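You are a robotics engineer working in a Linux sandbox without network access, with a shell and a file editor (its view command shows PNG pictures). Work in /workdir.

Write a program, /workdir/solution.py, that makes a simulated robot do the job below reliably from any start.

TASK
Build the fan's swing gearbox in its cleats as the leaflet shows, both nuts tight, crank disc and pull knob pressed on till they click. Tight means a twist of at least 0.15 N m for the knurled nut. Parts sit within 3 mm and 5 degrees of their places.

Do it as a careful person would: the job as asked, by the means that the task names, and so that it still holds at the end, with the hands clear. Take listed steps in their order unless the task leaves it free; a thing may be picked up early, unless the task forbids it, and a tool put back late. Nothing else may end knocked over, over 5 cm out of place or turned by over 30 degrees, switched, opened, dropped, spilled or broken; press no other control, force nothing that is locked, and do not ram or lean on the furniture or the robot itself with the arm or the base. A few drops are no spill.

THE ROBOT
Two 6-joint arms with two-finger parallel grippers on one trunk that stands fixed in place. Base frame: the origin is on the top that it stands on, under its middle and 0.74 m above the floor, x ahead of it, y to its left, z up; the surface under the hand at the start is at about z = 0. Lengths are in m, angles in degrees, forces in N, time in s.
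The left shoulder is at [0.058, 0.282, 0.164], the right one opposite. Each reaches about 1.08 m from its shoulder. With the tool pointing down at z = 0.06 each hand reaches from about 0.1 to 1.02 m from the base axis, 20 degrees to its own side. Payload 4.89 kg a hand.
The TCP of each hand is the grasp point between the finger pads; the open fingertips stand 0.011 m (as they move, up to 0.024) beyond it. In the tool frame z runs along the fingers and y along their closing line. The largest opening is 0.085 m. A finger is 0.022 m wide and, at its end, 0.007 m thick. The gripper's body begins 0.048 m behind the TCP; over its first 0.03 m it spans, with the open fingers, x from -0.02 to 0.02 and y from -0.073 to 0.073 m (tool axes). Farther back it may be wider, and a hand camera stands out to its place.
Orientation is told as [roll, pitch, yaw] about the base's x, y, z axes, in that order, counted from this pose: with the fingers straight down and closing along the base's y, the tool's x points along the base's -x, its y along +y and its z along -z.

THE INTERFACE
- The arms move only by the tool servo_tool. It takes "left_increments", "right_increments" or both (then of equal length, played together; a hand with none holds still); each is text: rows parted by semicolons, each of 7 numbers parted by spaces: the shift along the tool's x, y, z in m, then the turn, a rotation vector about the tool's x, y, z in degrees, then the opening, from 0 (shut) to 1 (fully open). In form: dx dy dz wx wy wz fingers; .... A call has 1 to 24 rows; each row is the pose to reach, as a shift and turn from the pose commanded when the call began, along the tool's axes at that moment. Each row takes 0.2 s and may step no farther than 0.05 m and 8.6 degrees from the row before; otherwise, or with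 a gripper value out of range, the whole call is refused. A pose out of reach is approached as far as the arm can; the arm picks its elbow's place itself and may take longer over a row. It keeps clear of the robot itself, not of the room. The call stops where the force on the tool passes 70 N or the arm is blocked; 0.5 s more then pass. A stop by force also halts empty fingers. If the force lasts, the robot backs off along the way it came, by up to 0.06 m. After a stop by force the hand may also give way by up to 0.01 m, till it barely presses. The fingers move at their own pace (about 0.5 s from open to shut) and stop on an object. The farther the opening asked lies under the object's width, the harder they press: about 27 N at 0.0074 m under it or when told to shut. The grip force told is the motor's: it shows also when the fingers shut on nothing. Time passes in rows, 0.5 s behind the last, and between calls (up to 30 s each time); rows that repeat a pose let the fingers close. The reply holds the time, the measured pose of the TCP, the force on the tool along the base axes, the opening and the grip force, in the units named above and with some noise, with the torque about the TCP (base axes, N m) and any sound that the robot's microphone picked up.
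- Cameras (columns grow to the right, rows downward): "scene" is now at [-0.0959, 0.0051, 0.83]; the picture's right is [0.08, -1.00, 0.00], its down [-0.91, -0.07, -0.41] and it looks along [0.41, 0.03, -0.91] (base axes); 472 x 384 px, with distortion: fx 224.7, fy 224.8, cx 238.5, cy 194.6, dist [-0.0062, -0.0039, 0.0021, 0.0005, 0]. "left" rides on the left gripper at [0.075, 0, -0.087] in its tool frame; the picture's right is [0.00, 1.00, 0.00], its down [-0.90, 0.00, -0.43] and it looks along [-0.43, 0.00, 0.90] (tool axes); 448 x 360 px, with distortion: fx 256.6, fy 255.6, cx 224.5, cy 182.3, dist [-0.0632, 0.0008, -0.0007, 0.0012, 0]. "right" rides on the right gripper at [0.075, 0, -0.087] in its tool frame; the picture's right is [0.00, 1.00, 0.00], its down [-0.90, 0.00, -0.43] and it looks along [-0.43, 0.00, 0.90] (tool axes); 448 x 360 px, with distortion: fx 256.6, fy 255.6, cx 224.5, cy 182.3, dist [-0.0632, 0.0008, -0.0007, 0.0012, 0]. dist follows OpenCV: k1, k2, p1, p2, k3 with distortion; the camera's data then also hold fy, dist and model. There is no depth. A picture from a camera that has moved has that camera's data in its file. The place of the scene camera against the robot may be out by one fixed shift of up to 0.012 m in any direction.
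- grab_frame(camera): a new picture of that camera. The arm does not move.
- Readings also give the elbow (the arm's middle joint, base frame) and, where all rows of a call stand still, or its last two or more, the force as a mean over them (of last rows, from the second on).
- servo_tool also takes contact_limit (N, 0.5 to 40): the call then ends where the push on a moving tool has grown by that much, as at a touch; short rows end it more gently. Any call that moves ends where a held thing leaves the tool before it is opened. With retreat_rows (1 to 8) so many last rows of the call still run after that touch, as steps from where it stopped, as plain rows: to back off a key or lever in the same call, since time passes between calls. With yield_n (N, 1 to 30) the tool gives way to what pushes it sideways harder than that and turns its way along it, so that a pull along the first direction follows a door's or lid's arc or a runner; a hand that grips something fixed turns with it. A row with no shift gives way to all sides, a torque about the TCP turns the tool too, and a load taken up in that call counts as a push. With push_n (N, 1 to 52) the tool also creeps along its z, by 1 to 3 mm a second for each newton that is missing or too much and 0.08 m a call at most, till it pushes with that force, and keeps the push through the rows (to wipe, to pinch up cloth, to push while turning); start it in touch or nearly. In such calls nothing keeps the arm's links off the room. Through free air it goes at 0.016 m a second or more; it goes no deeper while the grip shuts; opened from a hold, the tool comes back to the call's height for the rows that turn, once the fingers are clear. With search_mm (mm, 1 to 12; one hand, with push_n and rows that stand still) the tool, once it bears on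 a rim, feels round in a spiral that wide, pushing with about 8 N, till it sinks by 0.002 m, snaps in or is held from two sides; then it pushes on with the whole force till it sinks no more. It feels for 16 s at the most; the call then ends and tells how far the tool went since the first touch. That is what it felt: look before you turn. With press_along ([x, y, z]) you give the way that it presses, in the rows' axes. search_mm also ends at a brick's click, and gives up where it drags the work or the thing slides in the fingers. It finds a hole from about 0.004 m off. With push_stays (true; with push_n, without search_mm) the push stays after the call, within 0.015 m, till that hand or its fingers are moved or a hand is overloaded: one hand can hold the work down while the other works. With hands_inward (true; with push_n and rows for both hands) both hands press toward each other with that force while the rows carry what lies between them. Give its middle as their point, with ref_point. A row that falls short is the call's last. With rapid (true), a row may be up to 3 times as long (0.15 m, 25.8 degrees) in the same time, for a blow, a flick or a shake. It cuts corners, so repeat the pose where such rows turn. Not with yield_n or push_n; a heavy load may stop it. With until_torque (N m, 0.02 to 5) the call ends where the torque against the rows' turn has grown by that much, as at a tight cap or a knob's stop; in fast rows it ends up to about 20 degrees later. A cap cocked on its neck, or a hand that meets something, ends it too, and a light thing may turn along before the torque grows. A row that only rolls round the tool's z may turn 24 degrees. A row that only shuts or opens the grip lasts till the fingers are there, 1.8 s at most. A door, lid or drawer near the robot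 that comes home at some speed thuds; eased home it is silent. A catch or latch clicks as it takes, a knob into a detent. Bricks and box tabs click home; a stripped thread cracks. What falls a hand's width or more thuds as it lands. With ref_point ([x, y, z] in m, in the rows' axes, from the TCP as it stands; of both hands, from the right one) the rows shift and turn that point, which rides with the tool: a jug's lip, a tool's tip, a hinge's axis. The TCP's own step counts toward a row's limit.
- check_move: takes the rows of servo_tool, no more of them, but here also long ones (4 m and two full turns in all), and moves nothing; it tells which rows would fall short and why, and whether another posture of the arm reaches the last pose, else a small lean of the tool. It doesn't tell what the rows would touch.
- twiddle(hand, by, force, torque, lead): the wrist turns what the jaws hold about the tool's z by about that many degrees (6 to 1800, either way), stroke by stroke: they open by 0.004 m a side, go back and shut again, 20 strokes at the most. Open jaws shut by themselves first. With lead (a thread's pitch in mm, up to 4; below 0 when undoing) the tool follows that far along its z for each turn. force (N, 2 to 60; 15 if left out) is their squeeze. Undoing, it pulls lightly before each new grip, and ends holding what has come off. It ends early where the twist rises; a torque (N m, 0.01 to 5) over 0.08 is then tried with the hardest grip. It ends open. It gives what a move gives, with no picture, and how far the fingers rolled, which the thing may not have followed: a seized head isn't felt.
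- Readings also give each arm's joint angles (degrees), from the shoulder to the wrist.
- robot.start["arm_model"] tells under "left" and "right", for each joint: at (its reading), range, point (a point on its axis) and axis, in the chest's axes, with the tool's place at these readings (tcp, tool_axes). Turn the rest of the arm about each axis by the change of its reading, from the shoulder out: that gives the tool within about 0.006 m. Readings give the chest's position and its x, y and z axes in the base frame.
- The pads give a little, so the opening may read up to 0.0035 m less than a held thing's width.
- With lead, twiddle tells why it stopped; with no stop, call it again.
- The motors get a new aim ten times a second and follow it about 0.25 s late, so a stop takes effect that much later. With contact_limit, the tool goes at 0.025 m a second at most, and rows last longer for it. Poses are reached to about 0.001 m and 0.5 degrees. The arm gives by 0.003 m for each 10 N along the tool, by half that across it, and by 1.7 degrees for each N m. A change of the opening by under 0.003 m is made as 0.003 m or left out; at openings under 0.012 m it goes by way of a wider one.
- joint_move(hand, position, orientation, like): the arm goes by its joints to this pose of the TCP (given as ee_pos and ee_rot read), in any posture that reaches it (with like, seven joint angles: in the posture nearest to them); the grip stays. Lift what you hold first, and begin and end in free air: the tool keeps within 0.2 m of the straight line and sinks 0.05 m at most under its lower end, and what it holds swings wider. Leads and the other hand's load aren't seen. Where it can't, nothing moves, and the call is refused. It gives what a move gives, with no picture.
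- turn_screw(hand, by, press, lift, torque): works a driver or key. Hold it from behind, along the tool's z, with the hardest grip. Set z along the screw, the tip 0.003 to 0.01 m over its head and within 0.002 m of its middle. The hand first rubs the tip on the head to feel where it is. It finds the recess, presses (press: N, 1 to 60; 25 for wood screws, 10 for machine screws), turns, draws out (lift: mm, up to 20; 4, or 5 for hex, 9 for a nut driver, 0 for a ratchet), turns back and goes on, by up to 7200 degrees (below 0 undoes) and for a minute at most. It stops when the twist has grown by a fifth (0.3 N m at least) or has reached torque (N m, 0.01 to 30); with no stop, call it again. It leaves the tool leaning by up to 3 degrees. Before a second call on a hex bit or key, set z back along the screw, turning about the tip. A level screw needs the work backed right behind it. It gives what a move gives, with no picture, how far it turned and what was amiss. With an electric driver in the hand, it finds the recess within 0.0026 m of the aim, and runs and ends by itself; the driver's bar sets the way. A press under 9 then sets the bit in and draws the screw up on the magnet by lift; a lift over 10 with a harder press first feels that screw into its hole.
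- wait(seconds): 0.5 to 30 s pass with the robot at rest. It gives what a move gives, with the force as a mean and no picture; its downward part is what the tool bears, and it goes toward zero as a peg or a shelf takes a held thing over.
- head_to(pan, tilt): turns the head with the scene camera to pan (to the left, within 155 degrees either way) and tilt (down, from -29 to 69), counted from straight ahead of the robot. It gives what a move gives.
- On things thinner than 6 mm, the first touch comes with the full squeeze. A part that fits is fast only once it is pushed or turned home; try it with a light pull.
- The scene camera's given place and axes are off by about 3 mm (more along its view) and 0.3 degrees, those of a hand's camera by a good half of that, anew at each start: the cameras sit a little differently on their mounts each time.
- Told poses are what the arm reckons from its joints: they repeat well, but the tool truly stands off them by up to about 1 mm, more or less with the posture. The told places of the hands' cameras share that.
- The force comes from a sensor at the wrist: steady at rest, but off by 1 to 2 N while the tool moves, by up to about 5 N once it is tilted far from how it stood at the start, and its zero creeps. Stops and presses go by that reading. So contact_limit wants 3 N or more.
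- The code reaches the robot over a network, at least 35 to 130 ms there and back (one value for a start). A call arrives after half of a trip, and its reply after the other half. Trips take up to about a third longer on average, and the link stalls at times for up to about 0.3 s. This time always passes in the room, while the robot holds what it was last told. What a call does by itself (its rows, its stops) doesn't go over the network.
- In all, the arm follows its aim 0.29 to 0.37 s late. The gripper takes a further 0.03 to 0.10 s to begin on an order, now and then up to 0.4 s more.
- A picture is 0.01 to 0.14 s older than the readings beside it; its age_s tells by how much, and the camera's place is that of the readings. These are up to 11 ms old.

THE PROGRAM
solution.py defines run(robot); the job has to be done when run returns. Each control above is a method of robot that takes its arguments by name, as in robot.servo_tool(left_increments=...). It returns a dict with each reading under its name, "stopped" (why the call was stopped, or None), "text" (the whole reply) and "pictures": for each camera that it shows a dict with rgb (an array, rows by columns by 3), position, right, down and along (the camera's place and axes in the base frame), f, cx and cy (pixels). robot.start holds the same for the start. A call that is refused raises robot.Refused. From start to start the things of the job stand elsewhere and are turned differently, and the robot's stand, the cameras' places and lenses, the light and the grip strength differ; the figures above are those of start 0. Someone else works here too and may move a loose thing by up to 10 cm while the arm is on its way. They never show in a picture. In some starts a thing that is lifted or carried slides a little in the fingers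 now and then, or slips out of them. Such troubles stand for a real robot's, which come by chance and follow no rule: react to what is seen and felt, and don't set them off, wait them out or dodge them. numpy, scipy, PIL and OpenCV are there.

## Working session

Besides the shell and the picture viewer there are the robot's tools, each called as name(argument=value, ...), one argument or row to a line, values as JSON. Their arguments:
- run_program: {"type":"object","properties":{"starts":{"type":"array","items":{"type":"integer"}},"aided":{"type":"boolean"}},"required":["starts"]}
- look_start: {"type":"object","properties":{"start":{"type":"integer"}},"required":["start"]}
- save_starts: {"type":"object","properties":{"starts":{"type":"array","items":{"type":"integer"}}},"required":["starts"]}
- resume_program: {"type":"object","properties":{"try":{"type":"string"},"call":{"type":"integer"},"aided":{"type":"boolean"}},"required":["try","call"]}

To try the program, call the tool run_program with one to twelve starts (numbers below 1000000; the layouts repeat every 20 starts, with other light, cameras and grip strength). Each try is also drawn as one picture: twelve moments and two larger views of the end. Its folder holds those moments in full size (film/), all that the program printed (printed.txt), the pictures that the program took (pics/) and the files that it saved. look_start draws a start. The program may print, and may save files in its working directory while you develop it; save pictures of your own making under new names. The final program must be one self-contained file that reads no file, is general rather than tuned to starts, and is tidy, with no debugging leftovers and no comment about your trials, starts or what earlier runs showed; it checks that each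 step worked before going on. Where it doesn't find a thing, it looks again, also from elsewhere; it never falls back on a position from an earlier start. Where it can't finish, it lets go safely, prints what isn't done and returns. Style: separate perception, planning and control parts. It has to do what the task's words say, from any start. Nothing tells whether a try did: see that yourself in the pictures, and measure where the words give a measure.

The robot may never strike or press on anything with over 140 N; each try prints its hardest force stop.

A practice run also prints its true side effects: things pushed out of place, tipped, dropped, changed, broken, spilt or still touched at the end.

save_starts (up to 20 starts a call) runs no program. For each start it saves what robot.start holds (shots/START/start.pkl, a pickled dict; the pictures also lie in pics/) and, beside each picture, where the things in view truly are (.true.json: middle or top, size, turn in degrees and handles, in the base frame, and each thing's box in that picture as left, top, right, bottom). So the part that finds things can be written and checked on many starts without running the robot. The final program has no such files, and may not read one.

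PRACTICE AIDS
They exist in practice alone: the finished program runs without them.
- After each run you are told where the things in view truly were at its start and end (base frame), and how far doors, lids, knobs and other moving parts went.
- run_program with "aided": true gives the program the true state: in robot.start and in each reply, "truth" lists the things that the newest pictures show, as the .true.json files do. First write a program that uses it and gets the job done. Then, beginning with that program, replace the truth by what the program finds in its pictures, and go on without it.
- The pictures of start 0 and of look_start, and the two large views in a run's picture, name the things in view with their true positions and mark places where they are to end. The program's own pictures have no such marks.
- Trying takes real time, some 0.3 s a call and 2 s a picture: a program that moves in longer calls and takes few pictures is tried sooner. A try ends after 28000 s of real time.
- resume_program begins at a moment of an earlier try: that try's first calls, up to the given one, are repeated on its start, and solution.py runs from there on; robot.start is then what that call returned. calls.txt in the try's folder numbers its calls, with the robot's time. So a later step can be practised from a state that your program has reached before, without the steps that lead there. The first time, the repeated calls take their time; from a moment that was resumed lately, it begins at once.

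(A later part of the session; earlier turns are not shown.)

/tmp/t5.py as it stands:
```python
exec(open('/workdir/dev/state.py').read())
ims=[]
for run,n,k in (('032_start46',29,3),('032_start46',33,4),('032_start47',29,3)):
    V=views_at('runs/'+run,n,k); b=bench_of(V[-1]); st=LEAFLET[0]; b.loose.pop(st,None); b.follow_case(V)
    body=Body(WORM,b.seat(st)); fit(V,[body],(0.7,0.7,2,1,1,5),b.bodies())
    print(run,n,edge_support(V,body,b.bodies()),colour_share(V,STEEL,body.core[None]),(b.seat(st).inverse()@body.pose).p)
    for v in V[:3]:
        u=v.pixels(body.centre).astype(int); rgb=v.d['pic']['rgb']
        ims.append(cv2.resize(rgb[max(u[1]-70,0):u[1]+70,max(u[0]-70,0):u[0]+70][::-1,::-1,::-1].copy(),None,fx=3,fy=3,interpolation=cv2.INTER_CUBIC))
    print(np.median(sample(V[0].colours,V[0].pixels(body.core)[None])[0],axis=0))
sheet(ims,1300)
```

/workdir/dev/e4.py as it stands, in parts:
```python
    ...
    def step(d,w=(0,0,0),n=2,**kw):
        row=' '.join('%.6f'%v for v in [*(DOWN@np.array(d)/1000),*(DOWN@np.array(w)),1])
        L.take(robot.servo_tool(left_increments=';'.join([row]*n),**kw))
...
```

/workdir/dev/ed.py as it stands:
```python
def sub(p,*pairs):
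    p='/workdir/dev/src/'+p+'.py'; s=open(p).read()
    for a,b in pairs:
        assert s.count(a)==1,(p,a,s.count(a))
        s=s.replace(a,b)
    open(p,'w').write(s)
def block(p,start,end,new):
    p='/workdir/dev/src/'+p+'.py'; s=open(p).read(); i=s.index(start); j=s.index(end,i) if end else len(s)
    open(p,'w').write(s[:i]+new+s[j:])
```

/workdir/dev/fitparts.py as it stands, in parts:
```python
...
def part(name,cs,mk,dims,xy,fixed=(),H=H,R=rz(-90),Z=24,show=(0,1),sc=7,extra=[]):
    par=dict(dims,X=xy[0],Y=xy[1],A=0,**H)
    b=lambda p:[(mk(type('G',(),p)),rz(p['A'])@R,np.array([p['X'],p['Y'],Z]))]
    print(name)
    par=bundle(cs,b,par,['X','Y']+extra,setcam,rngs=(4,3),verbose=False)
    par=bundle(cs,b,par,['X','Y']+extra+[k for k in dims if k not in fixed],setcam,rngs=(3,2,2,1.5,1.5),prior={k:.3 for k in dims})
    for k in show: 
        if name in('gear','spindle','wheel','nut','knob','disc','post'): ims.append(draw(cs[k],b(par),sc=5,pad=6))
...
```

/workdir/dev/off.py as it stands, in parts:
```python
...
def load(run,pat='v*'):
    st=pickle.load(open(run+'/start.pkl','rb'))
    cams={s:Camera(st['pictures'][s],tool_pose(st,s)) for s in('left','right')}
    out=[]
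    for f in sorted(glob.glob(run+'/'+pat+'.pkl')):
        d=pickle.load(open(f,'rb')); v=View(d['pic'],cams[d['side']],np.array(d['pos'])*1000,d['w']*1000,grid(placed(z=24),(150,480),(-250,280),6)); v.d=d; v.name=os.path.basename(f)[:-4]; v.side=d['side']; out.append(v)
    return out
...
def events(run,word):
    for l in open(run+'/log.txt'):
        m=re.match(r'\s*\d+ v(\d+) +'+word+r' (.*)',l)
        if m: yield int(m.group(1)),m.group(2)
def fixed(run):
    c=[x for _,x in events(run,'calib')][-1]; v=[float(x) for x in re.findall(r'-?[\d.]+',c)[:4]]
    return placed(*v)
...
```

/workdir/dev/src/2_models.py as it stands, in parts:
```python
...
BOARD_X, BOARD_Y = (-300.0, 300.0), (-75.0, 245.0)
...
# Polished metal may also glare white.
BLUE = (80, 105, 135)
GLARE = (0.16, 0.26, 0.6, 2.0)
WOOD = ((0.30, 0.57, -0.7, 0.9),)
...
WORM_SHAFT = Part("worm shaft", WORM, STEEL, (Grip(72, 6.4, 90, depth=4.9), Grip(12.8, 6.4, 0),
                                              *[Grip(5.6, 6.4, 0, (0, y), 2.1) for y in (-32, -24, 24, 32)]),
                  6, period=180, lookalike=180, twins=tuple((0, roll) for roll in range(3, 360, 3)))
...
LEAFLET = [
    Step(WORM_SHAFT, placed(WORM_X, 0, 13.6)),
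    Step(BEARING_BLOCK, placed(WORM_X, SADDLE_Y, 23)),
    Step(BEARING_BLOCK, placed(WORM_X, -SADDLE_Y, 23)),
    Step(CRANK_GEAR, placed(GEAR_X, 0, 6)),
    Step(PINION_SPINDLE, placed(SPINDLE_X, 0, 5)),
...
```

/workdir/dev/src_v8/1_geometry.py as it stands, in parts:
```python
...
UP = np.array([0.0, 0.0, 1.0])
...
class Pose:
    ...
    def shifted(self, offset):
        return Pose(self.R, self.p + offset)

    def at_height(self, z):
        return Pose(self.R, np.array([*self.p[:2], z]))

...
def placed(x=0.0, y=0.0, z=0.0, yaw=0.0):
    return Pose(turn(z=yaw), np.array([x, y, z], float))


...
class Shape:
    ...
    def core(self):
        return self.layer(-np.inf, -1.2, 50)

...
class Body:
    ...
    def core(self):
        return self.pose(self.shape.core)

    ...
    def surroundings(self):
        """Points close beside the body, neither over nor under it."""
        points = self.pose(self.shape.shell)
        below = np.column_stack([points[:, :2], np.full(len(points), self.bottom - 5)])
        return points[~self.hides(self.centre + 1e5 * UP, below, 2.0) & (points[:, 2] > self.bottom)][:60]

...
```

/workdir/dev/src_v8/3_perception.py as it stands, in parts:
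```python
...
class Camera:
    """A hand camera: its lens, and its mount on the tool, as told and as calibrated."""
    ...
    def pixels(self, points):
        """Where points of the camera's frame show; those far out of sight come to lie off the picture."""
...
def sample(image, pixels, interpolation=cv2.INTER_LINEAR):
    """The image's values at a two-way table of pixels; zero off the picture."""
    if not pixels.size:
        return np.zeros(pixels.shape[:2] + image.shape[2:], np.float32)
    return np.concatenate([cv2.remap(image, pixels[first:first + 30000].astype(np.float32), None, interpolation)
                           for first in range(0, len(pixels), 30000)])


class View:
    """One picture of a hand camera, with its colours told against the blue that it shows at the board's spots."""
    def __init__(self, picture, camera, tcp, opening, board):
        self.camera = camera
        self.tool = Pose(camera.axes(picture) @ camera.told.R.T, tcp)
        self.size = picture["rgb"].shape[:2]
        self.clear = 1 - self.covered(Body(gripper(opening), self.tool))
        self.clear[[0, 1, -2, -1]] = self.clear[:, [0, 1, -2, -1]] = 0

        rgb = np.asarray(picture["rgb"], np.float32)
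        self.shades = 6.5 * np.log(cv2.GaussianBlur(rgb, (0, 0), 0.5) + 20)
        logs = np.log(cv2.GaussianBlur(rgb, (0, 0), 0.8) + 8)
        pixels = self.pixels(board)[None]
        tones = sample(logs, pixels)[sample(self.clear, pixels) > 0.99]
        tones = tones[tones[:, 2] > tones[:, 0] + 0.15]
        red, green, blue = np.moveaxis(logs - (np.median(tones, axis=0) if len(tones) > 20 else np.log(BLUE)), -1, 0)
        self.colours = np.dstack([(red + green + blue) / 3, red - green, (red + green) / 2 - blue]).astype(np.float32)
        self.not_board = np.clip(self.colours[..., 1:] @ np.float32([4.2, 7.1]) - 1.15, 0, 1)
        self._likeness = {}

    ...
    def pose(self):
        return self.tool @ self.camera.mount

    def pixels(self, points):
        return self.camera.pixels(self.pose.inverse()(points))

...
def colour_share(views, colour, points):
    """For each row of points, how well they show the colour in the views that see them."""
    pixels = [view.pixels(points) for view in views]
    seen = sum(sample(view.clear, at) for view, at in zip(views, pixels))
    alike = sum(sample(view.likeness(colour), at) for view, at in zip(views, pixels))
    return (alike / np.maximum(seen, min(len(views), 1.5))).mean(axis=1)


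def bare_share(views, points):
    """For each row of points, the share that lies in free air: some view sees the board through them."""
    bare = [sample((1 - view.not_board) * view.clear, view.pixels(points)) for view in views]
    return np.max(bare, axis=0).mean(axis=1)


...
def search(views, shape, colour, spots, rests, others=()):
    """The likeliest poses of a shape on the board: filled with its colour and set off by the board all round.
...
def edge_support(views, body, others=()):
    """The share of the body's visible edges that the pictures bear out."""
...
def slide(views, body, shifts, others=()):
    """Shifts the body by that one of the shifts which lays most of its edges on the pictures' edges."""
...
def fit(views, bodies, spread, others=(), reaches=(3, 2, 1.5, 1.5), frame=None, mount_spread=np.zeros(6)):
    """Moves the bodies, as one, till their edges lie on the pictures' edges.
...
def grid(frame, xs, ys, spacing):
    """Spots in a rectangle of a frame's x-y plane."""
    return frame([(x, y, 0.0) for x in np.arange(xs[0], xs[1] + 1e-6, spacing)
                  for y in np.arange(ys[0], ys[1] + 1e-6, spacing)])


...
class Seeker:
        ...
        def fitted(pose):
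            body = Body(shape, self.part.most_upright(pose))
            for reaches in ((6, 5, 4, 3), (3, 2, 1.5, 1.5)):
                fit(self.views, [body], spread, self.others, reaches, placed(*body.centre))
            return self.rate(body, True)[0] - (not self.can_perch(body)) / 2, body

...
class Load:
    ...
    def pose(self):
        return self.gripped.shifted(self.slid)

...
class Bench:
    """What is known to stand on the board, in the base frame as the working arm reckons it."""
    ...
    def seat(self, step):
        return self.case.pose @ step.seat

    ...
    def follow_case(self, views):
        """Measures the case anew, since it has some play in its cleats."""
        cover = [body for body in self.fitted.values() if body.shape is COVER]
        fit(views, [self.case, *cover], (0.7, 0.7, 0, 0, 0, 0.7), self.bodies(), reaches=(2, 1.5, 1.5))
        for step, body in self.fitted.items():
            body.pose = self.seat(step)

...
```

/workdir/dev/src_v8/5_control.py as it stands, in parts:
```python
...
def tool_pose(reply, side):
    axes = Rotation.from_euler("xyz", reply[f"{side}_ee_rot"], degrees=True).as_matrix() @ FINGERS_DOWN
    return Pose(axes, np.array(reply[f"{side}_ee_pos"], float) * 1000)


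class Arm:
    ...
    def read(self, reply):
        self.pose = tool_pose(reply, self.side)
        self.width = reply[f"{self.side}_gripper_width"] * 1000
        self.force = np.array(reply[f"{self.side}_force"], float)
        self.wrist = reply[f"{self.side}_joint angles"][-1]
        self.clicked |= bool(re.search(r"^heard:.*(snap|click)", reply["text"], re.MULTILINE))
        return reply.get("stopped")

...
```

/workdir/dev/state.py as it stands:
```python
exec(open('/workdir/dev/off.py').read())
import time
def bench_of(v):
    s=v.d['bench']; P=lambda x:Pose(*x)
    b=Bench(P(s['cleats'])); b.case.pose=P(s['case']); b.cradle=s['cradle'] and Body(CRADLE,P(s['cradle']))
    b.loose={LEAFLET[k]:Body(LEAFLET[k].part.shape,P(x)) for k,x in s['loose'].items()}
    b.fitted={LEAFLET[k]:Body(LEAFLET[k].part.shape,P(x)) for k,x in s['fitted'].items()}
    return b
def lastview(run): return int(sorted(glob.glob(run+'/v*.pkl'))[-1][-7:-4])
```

View /tmp/a.png

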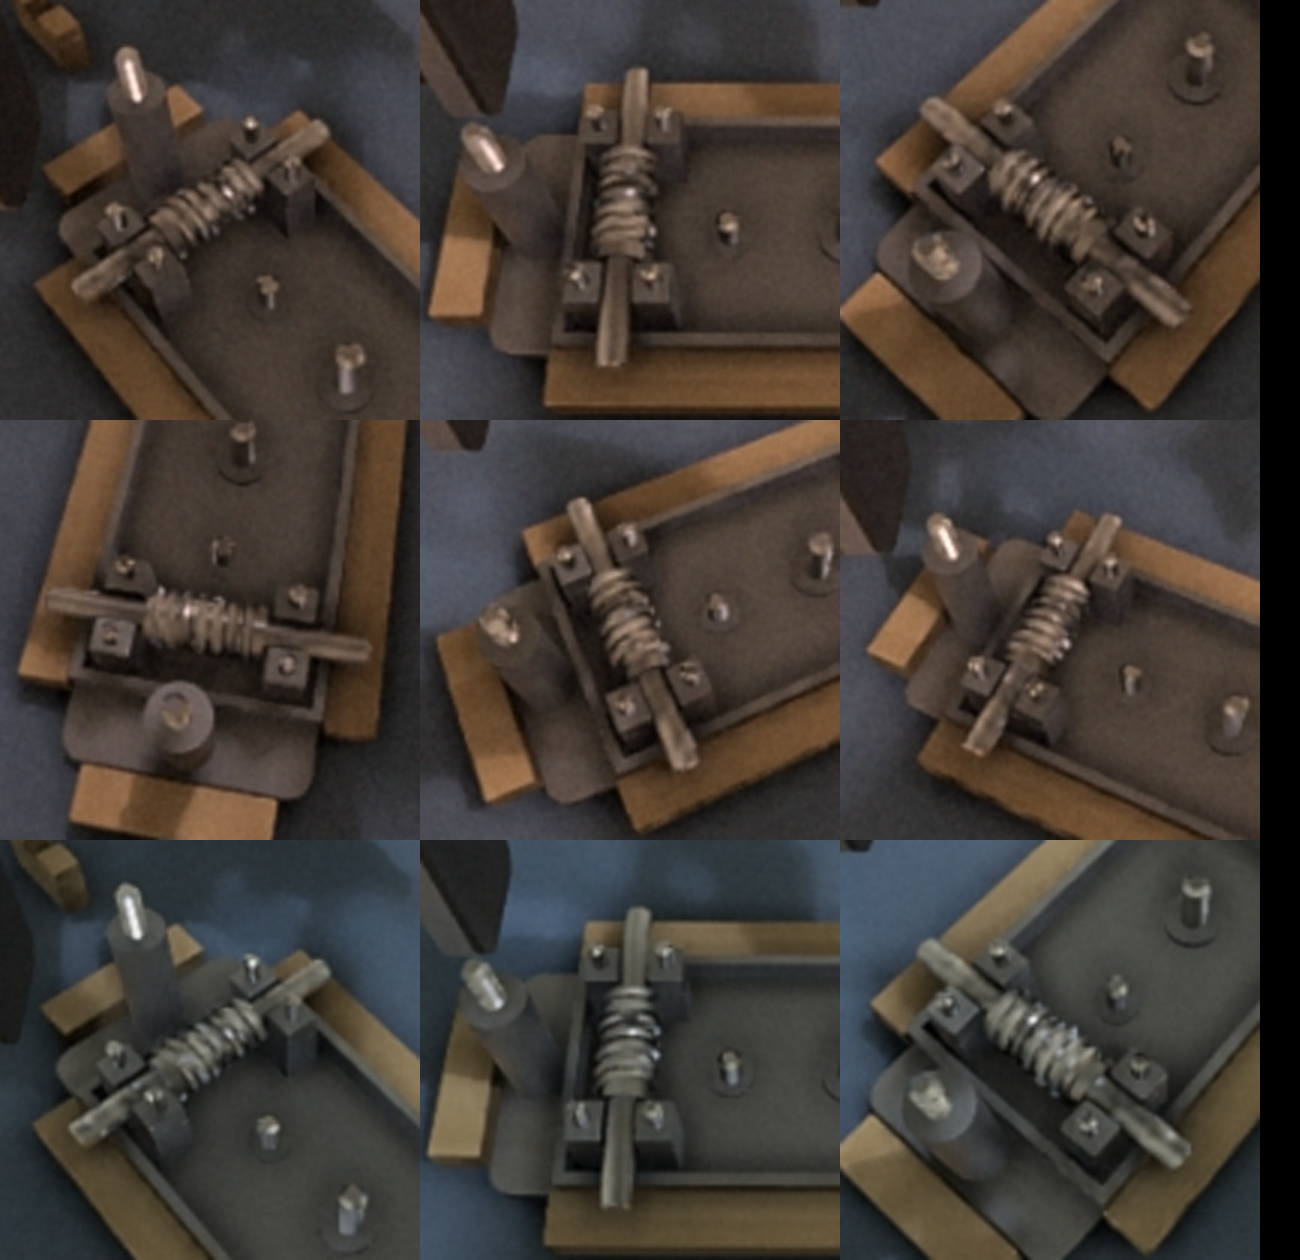

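```bash
cd /workdir; ls runs | sed 's/_start.*//' | uniq -c | tr '\n' ' '; cat > /tmp/t6.py <<'E'
exec(open('/workdir/dev/state.py').read())
runs={}
for r in sorted(glob.glob('/workdir/runs/0[23]*_start*')):
    if os.path.exists(r+'/v030.pkl'): runs[int(r.split('start')[-1])]=r
for s,r in sorted(runs.items()):
    line='%2d '%s
    for n in (0,3,7,12,16,21,28):
        d=pickle.load(open(r+'/v%03d.pkl'%n,'rb')); v=load(r,'v%03d'%n)[0]
        fx=fixed(r); spots=grid(fx,BOARD_X,BOARD_Y,8)
        logs=np.log(cv2.GaussianBlur(d['pic']['rgb'].astype(np.float32),(0,0),0.8)+8); px=v.pixels(spots)[None]
        t=sample(logs,px)[sample(v.clear,px)>0.99]; bl=t[:,2]-t[:,0]
        line+='| %s %5.2f %5.2f %3.0f%%'%(d['side'][0],*np.percentile(bl,(50,90)),100*(bl>0.15).mean())
    print(line)
E
OMP_NUM_THREADS=1 python /tmp/t6.py
```

```text
      3 018       8 019      12 020      12 021      12 022      12 023      12 024       1 025       1 026       5 027      12 028       1 029      12 030      12 031      12 032  1 | l  0.29  0.32  75%| r  0.28  0.34  70%| r  0.29  0.34  76%| l  0.23  0.33  68%| l  0.30  0.32  78%| l  0.27  0.33  67%| l  0.20  0.32  65%
 2 | l  0.19  0.22  69%| r  0.25  0.30  70%| r  0.26  0.30  75%| l  0.16  0.22  52%| l  0.20  0.22  73%| l  0.17  0.23  53%| l  0.14  0.23  49%
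 3 | l  0.17  0.20  66%| r  0.17  0.22  55%| r  0.18  0.22  58%| l  0.10  0.18  38%| l  0.17  0.20  67%| l  0.15  0.20  52%| l  0.08  0.18  34%
 4 | l  0.28  0.32  78%| r  0.23  0.30  66%| r  0.26  0.32  74%| l  0.23  0.31  66%| l  0.29  0.31  79%| l  0.20  0.31  61%| l  0.19  0.30  61%
 5 | l  0.33  0.36  80%| r  0.25  0.31  67%| r  0.27  0.31  75%| l  0.26  0.35  68%| l  0.33  0.36  81%| l  0.31  0.36  63%| l  0.24  0.34  65%
 6 | l  0.28  0.31  78%| r  0.32  0.37  68%| r  0.34  0.40  75%| l  0.24  0.30  68%| l  0.29  0.31  79%| l  0.24  0.31  63%| l  0.20  0.30  64%
 7 | l  0.18  0.21  66%| r  0.15  0.22  51%| r  0.19  0.24  59%| l  0.12  0.20  42%| l  0.18  0.20  70%| l  0.10  0.20  40%| l  0.09  0.19  34%
 8 | l  0.24  0.28  76%| r  0.40  0.45  72%| r  0.42  0.47  77%| l  0.20  0.26  62%| l  0.24  0.27  77%| l  0.20  0.27  58%| l  0.17  0.25  55%
 9 | l  0.25  0.28  74%| r  0.21  0.27  63%| r  0.23  0.29  68%| l  0.21  0.27  61%| l  0.25  0.28  77%| l  0.18  0.28  54%| l  0.17  0.27  56%
10 | l  0.36  0.39  80%| r  0.28  0.34  70%| r  0.31  0.36  77%| l  0.32  0.38  69%| l  0.36  0.39  80%| l  0.28  0.39  63%| l  0.28  0.37  66%
11 | l  0.38  0.41  80%| r  0.33  0.39  69%| r  0.37  0.40  79%| l  0.33  0.40  71%| l  0.38  0.40  79%| l  0.32  0.40  67%| l  0.28  0.39  67%
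12 | l  0.27  0.30  76%| r  0.18  0.25  56%| r  0.21  0.27  63%| l  0.22  0.29  65%| l  0.27  0.29  79%| l  0.20  0.29  58%| l  0.18  0.28  59%
13 | l  0.40  0.43  81%| r  0.39  0.46  76%| r  0.42  0.48  78%| l  0.35  0.41  69%| l  0.40  0.43  82%| l  0.33  0.43  64%| l  0.31  0.42  65%
14 | l  0.39  0.42  81%| r  0.25  0.32  67%| r  0.28  0.33  76%| l  0.35  0.41  72%| l  0.39  0.42  79%| l  0.34  0.42  68%| l  0.31  0.41  68%
15 | l  0.32  0.35  80%| r  0.28  0.34  68%| r  0.30  0.36  75%| l  0.27  0.34  71%| l  0.32  0.35  79%| l  0.28  0.35  70%| l  0.24  0.33  66%
16 | l  0.20  0.23  70%| r  0.13  0.19  41%| r  0.15  0.20  48%| l  0.16  0.23  52%| l  0.21  0.23  74%| l  0.14  0.23  47%| l  0.13  0.23  48%
17 | l  0.29  0.32  77%| r  0.25  0.30  70%| r  0.27  0.32  75%| l  0.24  0.31  66%| l  0.29  0.32  78%| l  0.23  0.32  63%| l  0.20  0.32  59%
18 | l  0.24  0.27  73%| r  0.27  0.32  70%| r  0.29  0.34  76%| l  0.19  0.26  59%| l  0.24  0.27  76%| l  0.18  0.27  53%| l  0.14  0.26  48%
19 | l  0.27  0.31  77%| r  0.28  0.33  71%| r  0.30  0.36  79%| l  0.23  0.30  65%| l  0.27  0.30  78%| l  0.21  0.30  58%| l  0.19  0.29  57%
20 | l  0.33  0.36  77%| r  0.29  0.35  71%| r  0.31  0.36  76%| l  0.27  0.35  67%| l  0.33  0.36  79%| l  0.26  0.35  65%| l  0.24  0.34  65%
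21 | l  0.29  0.33  78%| r  0.32  0.39  71%| r  0.35  0.38  76%| l  0.25  0.33  67%| l  0.30  0.33  78%| l  0.28  0.33  67%| l  0.20  0.33  64%
22 | l  0.32  0.35  77%| r  0.31  0.37  68%| r  0.32  0.36  76%| l  0.29  0.35  68%| l  0.32  0.35  79%| l  0.29  0.35  63%| l  0.24  0.34  64%
23 | l  0.33  0.36  82%| r  0.33  0.38  71%| r  0.34  0.39  77%| l  0.26  0.34  68%| l  0.33  0.36  81%| l  0.30  0.36  64%| l  0.23  0.34  64%
24 | l  0.24  0.27  73%| r  0.24  0.30  66%| r  0.26  0.31  75%| l  0.19  0.26  58%| l  0.24  0.27  76%| l  0.18  0.27  53%| l  0.15  0.26  51%
25 | l  0.41  0.45  82%| r  0.27  0.32  72%| r  0.28  0.33  78%| l  0.34  0.43  70%| l  0.41  0.44  81%| l  0.39  0.44  69%| l  0.32  0.42  68%
26 | l  0.29  0.32  76%| r  0.19  0.25  58%| r  0.22  0.27  64%| l  0.25  0.31  67%| l  0.29  0.32  80%| l  0.23  0.32  61%| l  0.21  0.31  63%
27 | l  0.35  0.38  78%| r  0.28  0.35  68%| r  0.32  0.37  76%| l  0.31  0.37  69%| l  0.35  0.38  79%| l  0.28  0.38  64%| l  0.27  0.36  65%
28 | l  0.37  0.40  80%| r  0.30  0.35  72%| r  0.32  0.37  76%| l  0.32  0.39  69%| l  0.37  0.39  82%| l  0.30  0.40  64%| l  0.29  0.38  65%
29 | l  0.26  0.29  78%| r  0.17  0.22  55%| r  0.19  0.24  59%| l  0.22  0.28  65%| l  0.26  0.29  77%| l  0.21  0.29  61%| l  0.19  0.28  60%
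30 | l  0.27  0.30  76%| r  0.26  0.32  70%| r  0.29  0.34  75%| l  0.22  0.29  63%| l  0.27  0.29  80%| l  0.21  0.30  59%| l  0.18  0.28  58%
31 | l  0.37  0.40  81%| r  0.26  0.32  68%| r  0.29  0.34  76%| l  0.32  0.39  71%| l  0.37  0.40  79%| l  0.31  0.40  68%| l  0.28  0.39  66%
40 | l  0.33  0.36  79%| r  0.28  0.34  70%| r  0.30  0.35  75%| l  0.28  0.35  70%| l  0.33  0.36  79%| l  0.28  0.36  66%| l  0.24  0.34  67%
41 | l  0.44  0.47  85%| r  0.35  0.41  70%| r  0.37  0.41  76%| l  0.39  0.47  74%| l  0.44  0.47  85%| l  0.42  0.47  75%| l  0.35  0.46  71%
42 | l  0.17  0.20  64%| r  0.27  0.32  71%| r  0.29  0.33  79%| l  0.14  0.19  45%| l  0.17  0.20  68%| l  0.14  0.21  48%| l  0.09  0.19  40%
43 | l  0.35  0.38  79%| r  0.30  0.36  69%| r  0.31  0.36  77%| l  0.28  0.37  68%| l  0.35  0.38  80%| l  0.33  0.38  63%| l  0.25  0.36  65%
44 | l  0.22  0.25  72%| r  0.16  0.23  51%| r  0.19  0.24  58%| l  0.17  0.24  56%| l  0.22  0.25  76%| l  0.17  0.25  54%| l  0.14  0.23  48%
45 | l  0.33  0.37  83%| r  0.31  0.36  68%| r  0.32  0.36  76%| l  0.26  0.35  70%| l  0.33  0.36  82%| l  0.31  0.36  68%| l  0.24  0.34  67%
46 | l  0.10  0.13   2%| r  0.25  0.32  68%| r  0.28  0.34  75%| l  0.06  0.12   2%| l  0.10  0.13   1%| l  0.03  0.13   5%| l  0.01  0.12   2%
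47 | l  0.35  0.38  78%| r  0.28  0.36  72%| r  0.32  0.37  77%| l  0.30  0.37  69%| l  0.35  0.37  80%| l  0.27  0.38  63%| l  0.26  0.36  65%
48 | l  0.26  0.29  74%| r  0.30  0.36  72%| r  0.32  0.37  77%| l  0.21  0.28  63%| l  0.26  0.29  78%| l  0.20  0.29  56%| l  0.17  0.27  57%
49 | l  0.11  0.14   6%| r  0.22  0.28  66%| r  0.25  0.30  73%| l  0.06  0.13   3%| l  0.11  0.14   3%| l  0.06  0.14   7%| l  0.03  0.13   2%
50 | l  0.34  0.37  78%| r  0.28  0.34  67%| r  0.30  0.36  75%| l  0.29  0.36  68%| l  0.35  0.37  79%| l  0.27  0.37  62%| l  0.25  0.35  64%
51 | l  0.34  0.37  80%| r  0.27  0.32  68%| r  0.29  0.34  77%| l  0.29  0.37  69%| l  0.35  0.37  79%| l  0.28  0.37  67%| l  0.25  0.36  66%
```

```bash
cd /workdir; python - <<'E'
exec(open('dev/ed.py').read())
sub('3_perception',
("""        tones = tones[tones[:, 2] > tones[:, 0] + 0.15]
        red, green, blue = np.moveaxis(logs - (np.median(tones, axis=0) if len(tones) > 20 else np.log(BLUE)), -1, 0)
""","""        tones = tones if len(tones) > 20 else logs[self.clear > 0]
        blueness = tones[:, 2] - tones[:, 0]
        tones = tones[blueness > np.percentile(blueness, 90) - 0.17]
        red, green, blue = np.moveaxis(logs - np.median(tones, axis=0), -1, 0)
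"""))
sub('2_models',("BLUE = (80, 105, 135)\n",""))
E
cat > dev/margins.py <<'E'
exec(open('/workdir/dev/state.py').read())
import multiprocessing as mp
def load1(run,n,st,cams,spots):
    d=pickle.load(open(run+'/v%03d.pkl'%n,'rb')); c=cams[d['side']]; c.mount=Pose(*d['mount'])
    v=View(d['pic'],c,np.array(d['pos'])*1000,d['w']*1000,spots); v.d=d; return v
def job(run):
    st=pickle.load(open(run+'/start.pkl','rb')); cams={s:Camera(st['pictures'][s],tool_pose(st,s)) for s in('left','right')}
    spots=grid(fixed(run),BOARD_X,BOARD_Y,8); out=[]; names={s.part.name:s for s in LEAFLET}
    for kind in('confirm','misfit'):
        for n,txt in events(run,kind):
            if 'None' in txt: continue
            name=[k for k in names if txt.startswith(k)][0]; part=names[name].part
            V=[load1(run,k,st,cams,spots) for k in range(n-2,n+1)]
            if len({v.d['side'] for v in V})>1: continue
            b=bench_of(V[-1]); p=np.array([float(x) for x in re.search(r'\[(.*?)\]',txt).group(1).split()])
            if kind=='confirm':
                yaw,tilt=map(float,re.search(r'yaw (\S+) tilt (\S+)',txt).groups())
                if tilt>1 or (abs(p[2]-b.level)>1 and part is not WORM_SHAFT): continue
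                body=Body(part.shape,placed(*p,yaw))
            else:
                steps=[s for s in LEAFLET if s.part is part]; step=steps[-1] if len(steps)>1 and steps[0] in b.fitted and not(part.fastening and p[2]<2 and steps[1] not in b.fitted) else steps[0]
                body=Body(part.shape,b.seat(step).shifted([0,0,p[2]]))
            out.append((kind,name,os.path.basename(run),n,colour_share(V,part.colour,body.core[None])[0],bare_share(V,body.surroundings()[None])[0],float(re.search(r' e(\d\.\d\d)',txt).group(1))))
    return out
if __name__=='__main__':
    cv2.setNumThreads(1)
    with mp.Pool(2) as p: R=sum(p.map(job,sys.argv[1:]),[])
    pickle.dump(R,open('/tmp/margins.pkl','wb'))
    for kind in('confirm','misfit'):
        for name in dict.fromkeys(s.part.name for s in LEAFLET):
            r=[x for x in R if x[:2]==(kind,name)]; lo=lambda k:' '.join('%.2f(%s:%d)'%(x[k],x[2][1:3]+x[2][9:].join('_ ')[:-1],x[3]) for x in sorted(r,key=lambda x:x[k])[:2])+' med %.2f'%np.median([x[k] for x in r])
            print('%-7s %-16s n%3d c %s | %s| e %s'%(kind,name,len(r),lo(4),'b '+lo(5) if kind=='confirm' else '',lo(6)))
E
time OMP_NUM_THREADS=1 python dev/margins.py runs/027_* runs/030_* runs/031_* runs/032_*; OMP_NUM_THREADS=1 python /tmp/t5.py
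```

```text
032_start46 29 0.7475785129019906 [0.64] [-0.48  0.    0.21]
[0.11 0.17 0.32]
032_start46 33 0.7111435889178782 [0.63] [-0.49 -0.3   0.2 ]
[0.11 0.19 0.33]
032_start47 29 0.7513873763012119 [0.66] [-0.18 -0.7   0.14]
[0.13 0.18 0.31]multiprocessing.pool.RemoteTraceback: 
"""
Traceback (most recent call last):
  File "/workdir/dev/margins.py", line 15, in job
    b=bench_of(V[-1]); p=np.array([float(x) for x in re.search(r'\[(.*?)\]',txt).group(1).split()])
  File "<string>", line 4, in bench_of
KeyError: 'bench'
"""

The above exception was the direct cause of the following exception:

Traceback (most recent call last):
  File "/workdir/dev/margins.py", line 27, in <module>
    with mp.Pool(2) as p: R=sum(p.map(job,sys.argv[1:]),[])
                                ~~~~~^^^^^^^^^^^^^^^^^^
KeyError: 'bench'

real	0m10.523s
user	0m16.911s
sys	0m1.075s
```

```bash
cd /workdir; time OMP_NUM_THREADS=1 python dev/margins.py runs/028_* runs/030_* runs/031_* runs/032_* 2>&1 | tail -22
```

```text
confirm worm shaft       n 51 c 0.60(31_21:22) 0.61(32_41:22) med 0.70 | b 0.74(30_11:22) 0.75(30_10:22) med 0.76| e 0.57(28_11:22) 0.57(28_14:22) med 0.67
confirm bearing block    n112 c 0.69(31_26:32) 0.70(31_21:42) med 0.73 | b 0.71(31_26:49) 0.82(32_51:74) med 0.94| e 0.69(28_14:42) 0.69(30_14:32) med 0.83
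confirm large crank gear n 57 c 0.57(28_7:52) 0.63(30_7:52) med 0.81 | b 0.99(31_23:52) 0.99(28_10:59) med 1.00| e 0.68(28_14:52) 0.68(30_11:52) med 0.74
confirm pinion spindle   n 46 c 0.61(28_15:84) 0.61(30_5:104) med 0.67 | b 1.00(28_10:69) 1.00(28_11:63) med 1.00| e 0.58(28_11:63) 0.61(30_11:62) med 0.72
confirm worm wheel       n 46 c 0.67(30_5:135) 0.68(31_21:77) med 0.76 | b 0.42(30_8:88) 0.83(32_40:72) med 0.86| e 0.56(30_11:72) 0.56(32_40:72) med 0.73
confirm clutch ring      n 44 c 0.79(32_49:140) 0.79(30_5:166) med 0.81 | b 0.71(32_49:140) 0.99(32_49:124) med 0.99| e 0.77(28_14:82) 0.77(30_14:82) med 0.88
confirm cover            n 48 c 0.56(28_14:95) 0.57(32_40:132) med 0.70 | b 0.63(32_43:111) 0.64(32_51:252) med 0.66| e 0.50(32_40:202) 0.51(32_40:124) med 0.82
confirm knurled nut      n 90 c 0.59(32_42:179) 0.60(31_22:109) med 0.80 | b 0.86(32_51:296) 0.87(30_11:118) med 0.98| e 0.60(31_22:109) 0.62(31_22:122) med 0.81
confirm crank disc       n 34 c 0.71(32_43:193) 0.72(31_21:138) med 0.81 | b 0.69(30_12:165) 1.00(28_15:155) med 1.00| e 0.52(31_22:135) 0.60(31_21:138) med 0.71
confirm pull knob        n 30 c 0.82(30_14:174) 0.83(30_12:175) med 0.85 | b 0.97(31_24:144) 0.98(32_47:220) med 1.00| e 0.56(31_24:144) 0.61(32_47:220) med 0.78
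misfit  worm shaft       n 47 c 0.56(31_30:29) 0.58(30_6:29) med 0.66 | | e 0.64(32_45:29) 0.65(30_11:29) med 0.73
misfit  bearing block    n 89 c 0.73(32_49:79) 0.73(28_15:49) med 0.79 | | e 0.58(30_11:49) 0.61(28_11:50) med 0.73
misfit  large crank gear n 42 c 0.84(28_6:106) 0.85(30_6:90) med 0.92 | | e 0.60(28_11:60) 0.65(30_14:59) med 0.73
misfit  pinion spindle   n 36 c 0.64(32_49:107) 0.67(28_14:69) med 0.75 | | e 0.62(32_40:69) 0.63(28_14:69) med 0.70
misfit  worm wheel       n 33 c 0.68(31_24:80) 0.68(30_12:79) med 0.72 | | e 0.56(30_11:79) 0.56(32_40:79) med 0.70
misfit  clutch ring      n 30 c 0.62(30_8:129) 0.62(30_15:94) med 0.66 | | e 0.48(30_11:89) 0.49(28_11:90) med 0.63
misfit  cover            n 29 c 0.59(32_42:176) 0.66(31_22:106) med 0.72 | | e 0.58(31_24:100) 0.66(31_22:106) med 0.74
misfit  knurled nut      n102 c 0.60(30_8:238) 0.60(30_8:235) med 0.73 | | e 0.53(31_24:131) 0.55(31_22:129) med 0.75
misfit  crank disc       n 23 c 0.57(32_42:212) 0.59(31_31:140) med 0.67 | | e 0.40(32_47:217) 0.43(31_24:141) med 0.68
misfit  pull knob        n 19 c 0.56(31_31:150) 0.58(32_48:240) med 0.61 | | e 0.56(31_24:151) 0.59(31_22:155) med 0.66
real	0m12.799s
user	0m21.390s
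sys	0m0.717s
```

```bash
cd /workdir; cat > dev/margins2.py <<'E'
exec(open('/workdir/dev/margins.py').read().split('def job')[0])
def edges_of(b,V,step):
    part,seat,others=step.part,b.seat(step),b.bodies()
    bodies=[Body(part.shape,seat) for _ in range(2)]
    slide(V,bodies[1],np.outer(np.arange(0,part.lead+2,0.5),UP),others)
    for body in bodies:
        fit(V,[body],(0.7,0.7,2,1,1,5 if part.period else 0),others); body.pose=body.pose.at_height(max(body.pose.p[2],seat.p[2]))
    e=[edge_support(V,x,others) for x in bodies]; body=bodies[int(e[1]>e[0]+.03)]
    return max(e),colour_share(V,part.colour,body.core[None])[0]
def job(run):
    st=pickle.load(open(run+'/start.pkl','rb')); cams={s:Camera(st['pictures'][s],tool_pose(st,s)) for s in('left','right')}
    spots=grid(fixed(run),BOARD_X,BOARD_Y,8); out=[]
    cal=[n for n,_ in events(run,'calib')][-1]
    for k,n in [(-1,cal-6)]+list(enumerate(n for n,_ in events(run,'built'))):
        V=[load1(run,j,st,cams,spots) for j in range(n-2,n+1)]
        if k<0:
            V[0].camera.mount=Pose(*pickle.load(open(run+'/v%03d.pkl'%(cal+1),'rb'))['mount']); b=Bench(fixed(run)); 
        else:
            b=bench_of(V[-1]); b.loose.pop(LEAFLET[k],None); b.fitted.pop(LEAFLET[k],None)
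        b.follow_case(V); ref=edge_support(V,b.cleats,b.bodies())
        if k>=0:
            out.append((k,1,os.path.basename(run),ref,*edges_of(b,V,LEAFLET[k]))); b.fitted[LEAFLET[k]]=Body(LEAFLET[k].part.shape,b.seat(LEAFLET[k]))
        if k<11: out.append((k+1,0,os.path.basename(run),ref,*edges_of(b,V,LEAFLET[k+1])))
    return out
if __name__=='__main__':
    cv2.setNumThreads(1)
    with mp.Pool(2) as p: R=sum(p.map(job,sys.argv[1:]),[])
    for k in range(12):
        P=np.array([x[3:] for x in R if x[:2]==(k,1)]); A=np.array([x[3:] for x in R if x[:2]==(k,0)])
        print('%-16s there e min %.2f med %.2f sd %.3f | e/ref min %.2f med %.2f sd %.3f corr %.2f | absent e max %.2f med %.2f  e/ref max %.2f  c max %.2f med %.2f'%(LEAFLET[k].part.name,P[:,1].min(),np.median(P[:,1]),P[:,1].std(),(P[:,1]/P[:,0]).min(),np.median(P[:,1]/P[:,0]),(P[:,1]/P[:,0]).std(),np.corrcoef(P[:,0],P[:,1])[0,1],A[:,1].max(),np.median(A[:,1]),(A[:,1]/A[:,0]).max(),A[:,2].max(),np.median(A[:,2])))
E
time OMP_NUM_THREADS=1 python dev/margins2.py runs/028_* runs/031_* runs/032_* 2>&1 | tail -22
```

```text
worm shaft       there e min 0.64 med 0.73 sd 0.041 | e/ref min 0.83 med 0.95 sd 0.067 corr 0.45 | absent e max 0.37 med 0.29  e/ref max 0.51  c max 0.85 med 0.72
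bearing block    there e min 0.64 med 0.74 sd 0.037 | e/ref min 0.81 med 0.97 sd 0.067 corr 0.54 | absent e max 0.42 med 0.35  e/ref max 0.54  c max 0.10 med 0.06
bearing block    there e min 0.61 med 0.72 sd 0.047 | e/ref min 0.82 med 0.93 sd 0.046 corr 0.75 | absent e max 0.48 med 0.42  e/ref max 0.69  c max 0.05 med 0.01
large crank gear there e min 0.60 med 0.73 sd 0.038 | e/ref min 0.87 med 0.93 sd 0.049 corr 0.72 | absent e max 0.29 med 0.18  e/ref max 0.39  c max 0.73 med 0.66
pinion spindle   there e min 0.62 med 0.70 sd 0.034 | e/ref min 0.82 med 0.90 sd 0.054 corr 0.65 | absent e max 0.36 med 0.29  e/ref max 0.48  c max 0.74 med 0.59
worm wheel       there e min 0.56 med 0.70 sd 0.056 | e/ref min 0.84 med 0.90 sd 0.046 corr 0.83 | absent e max 0.44 med 0.35  e/ref max 0.59  c max 0.00 med 0.00
clutch ring      there e min 0.49 med 0.65 sd 0.073 | e/ref min 0.69 med 0.85 sd 0.066 corr 0.74 | absent e max 0.51 med 0.38  e/ref max 0.65  c max 0.00 med 0.00
cover            there e min 0.58 med 0.74 sd 0.049 | e/ref min 1.48 med 1.75 sd 0.164 corr 0.51 | absent e max 0.36 med 0.29  e/ref max 0.54  c max 0.35 med 0.33
knurled nut      there e min 0.61 med 0.76 sd 0.056 | e/ref min 0.89 med 1.11 sd 0.092 corr 0.54 | absent e max 0.11 med 0.08  e/ref max 0.25  c max 0.23 med 0.21
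knurled nut      there e min 0.53 med 0.73 sd 0.066 | e/ref min 0.82 med 1.06 sd 0.085 corr 0.55 | absent e max 0.17 med 0.12  e/ref max 0.27  c max 0.20 med 0.12
crank disc       there e min 0.40 med 0.68 sd 0.123 | e/ref min 0.60 med 0.98 sd 0.161 corr 0.44 | absent e max 0.16 med 0.13  e/ref max 0.24  c max 0.13 med 0.06
pull knob        there e min 0.56 med 0.66 sd 0.060 | e/ref min 0.75 med 0.95 sd 0.118 corr 0.14 | absent e max 0.19 med 0.12  e/ref max 0.26  c max 0.48 med 0.37
real	0m40.586s
user	1m18.478s
sys	0m0.415s
```

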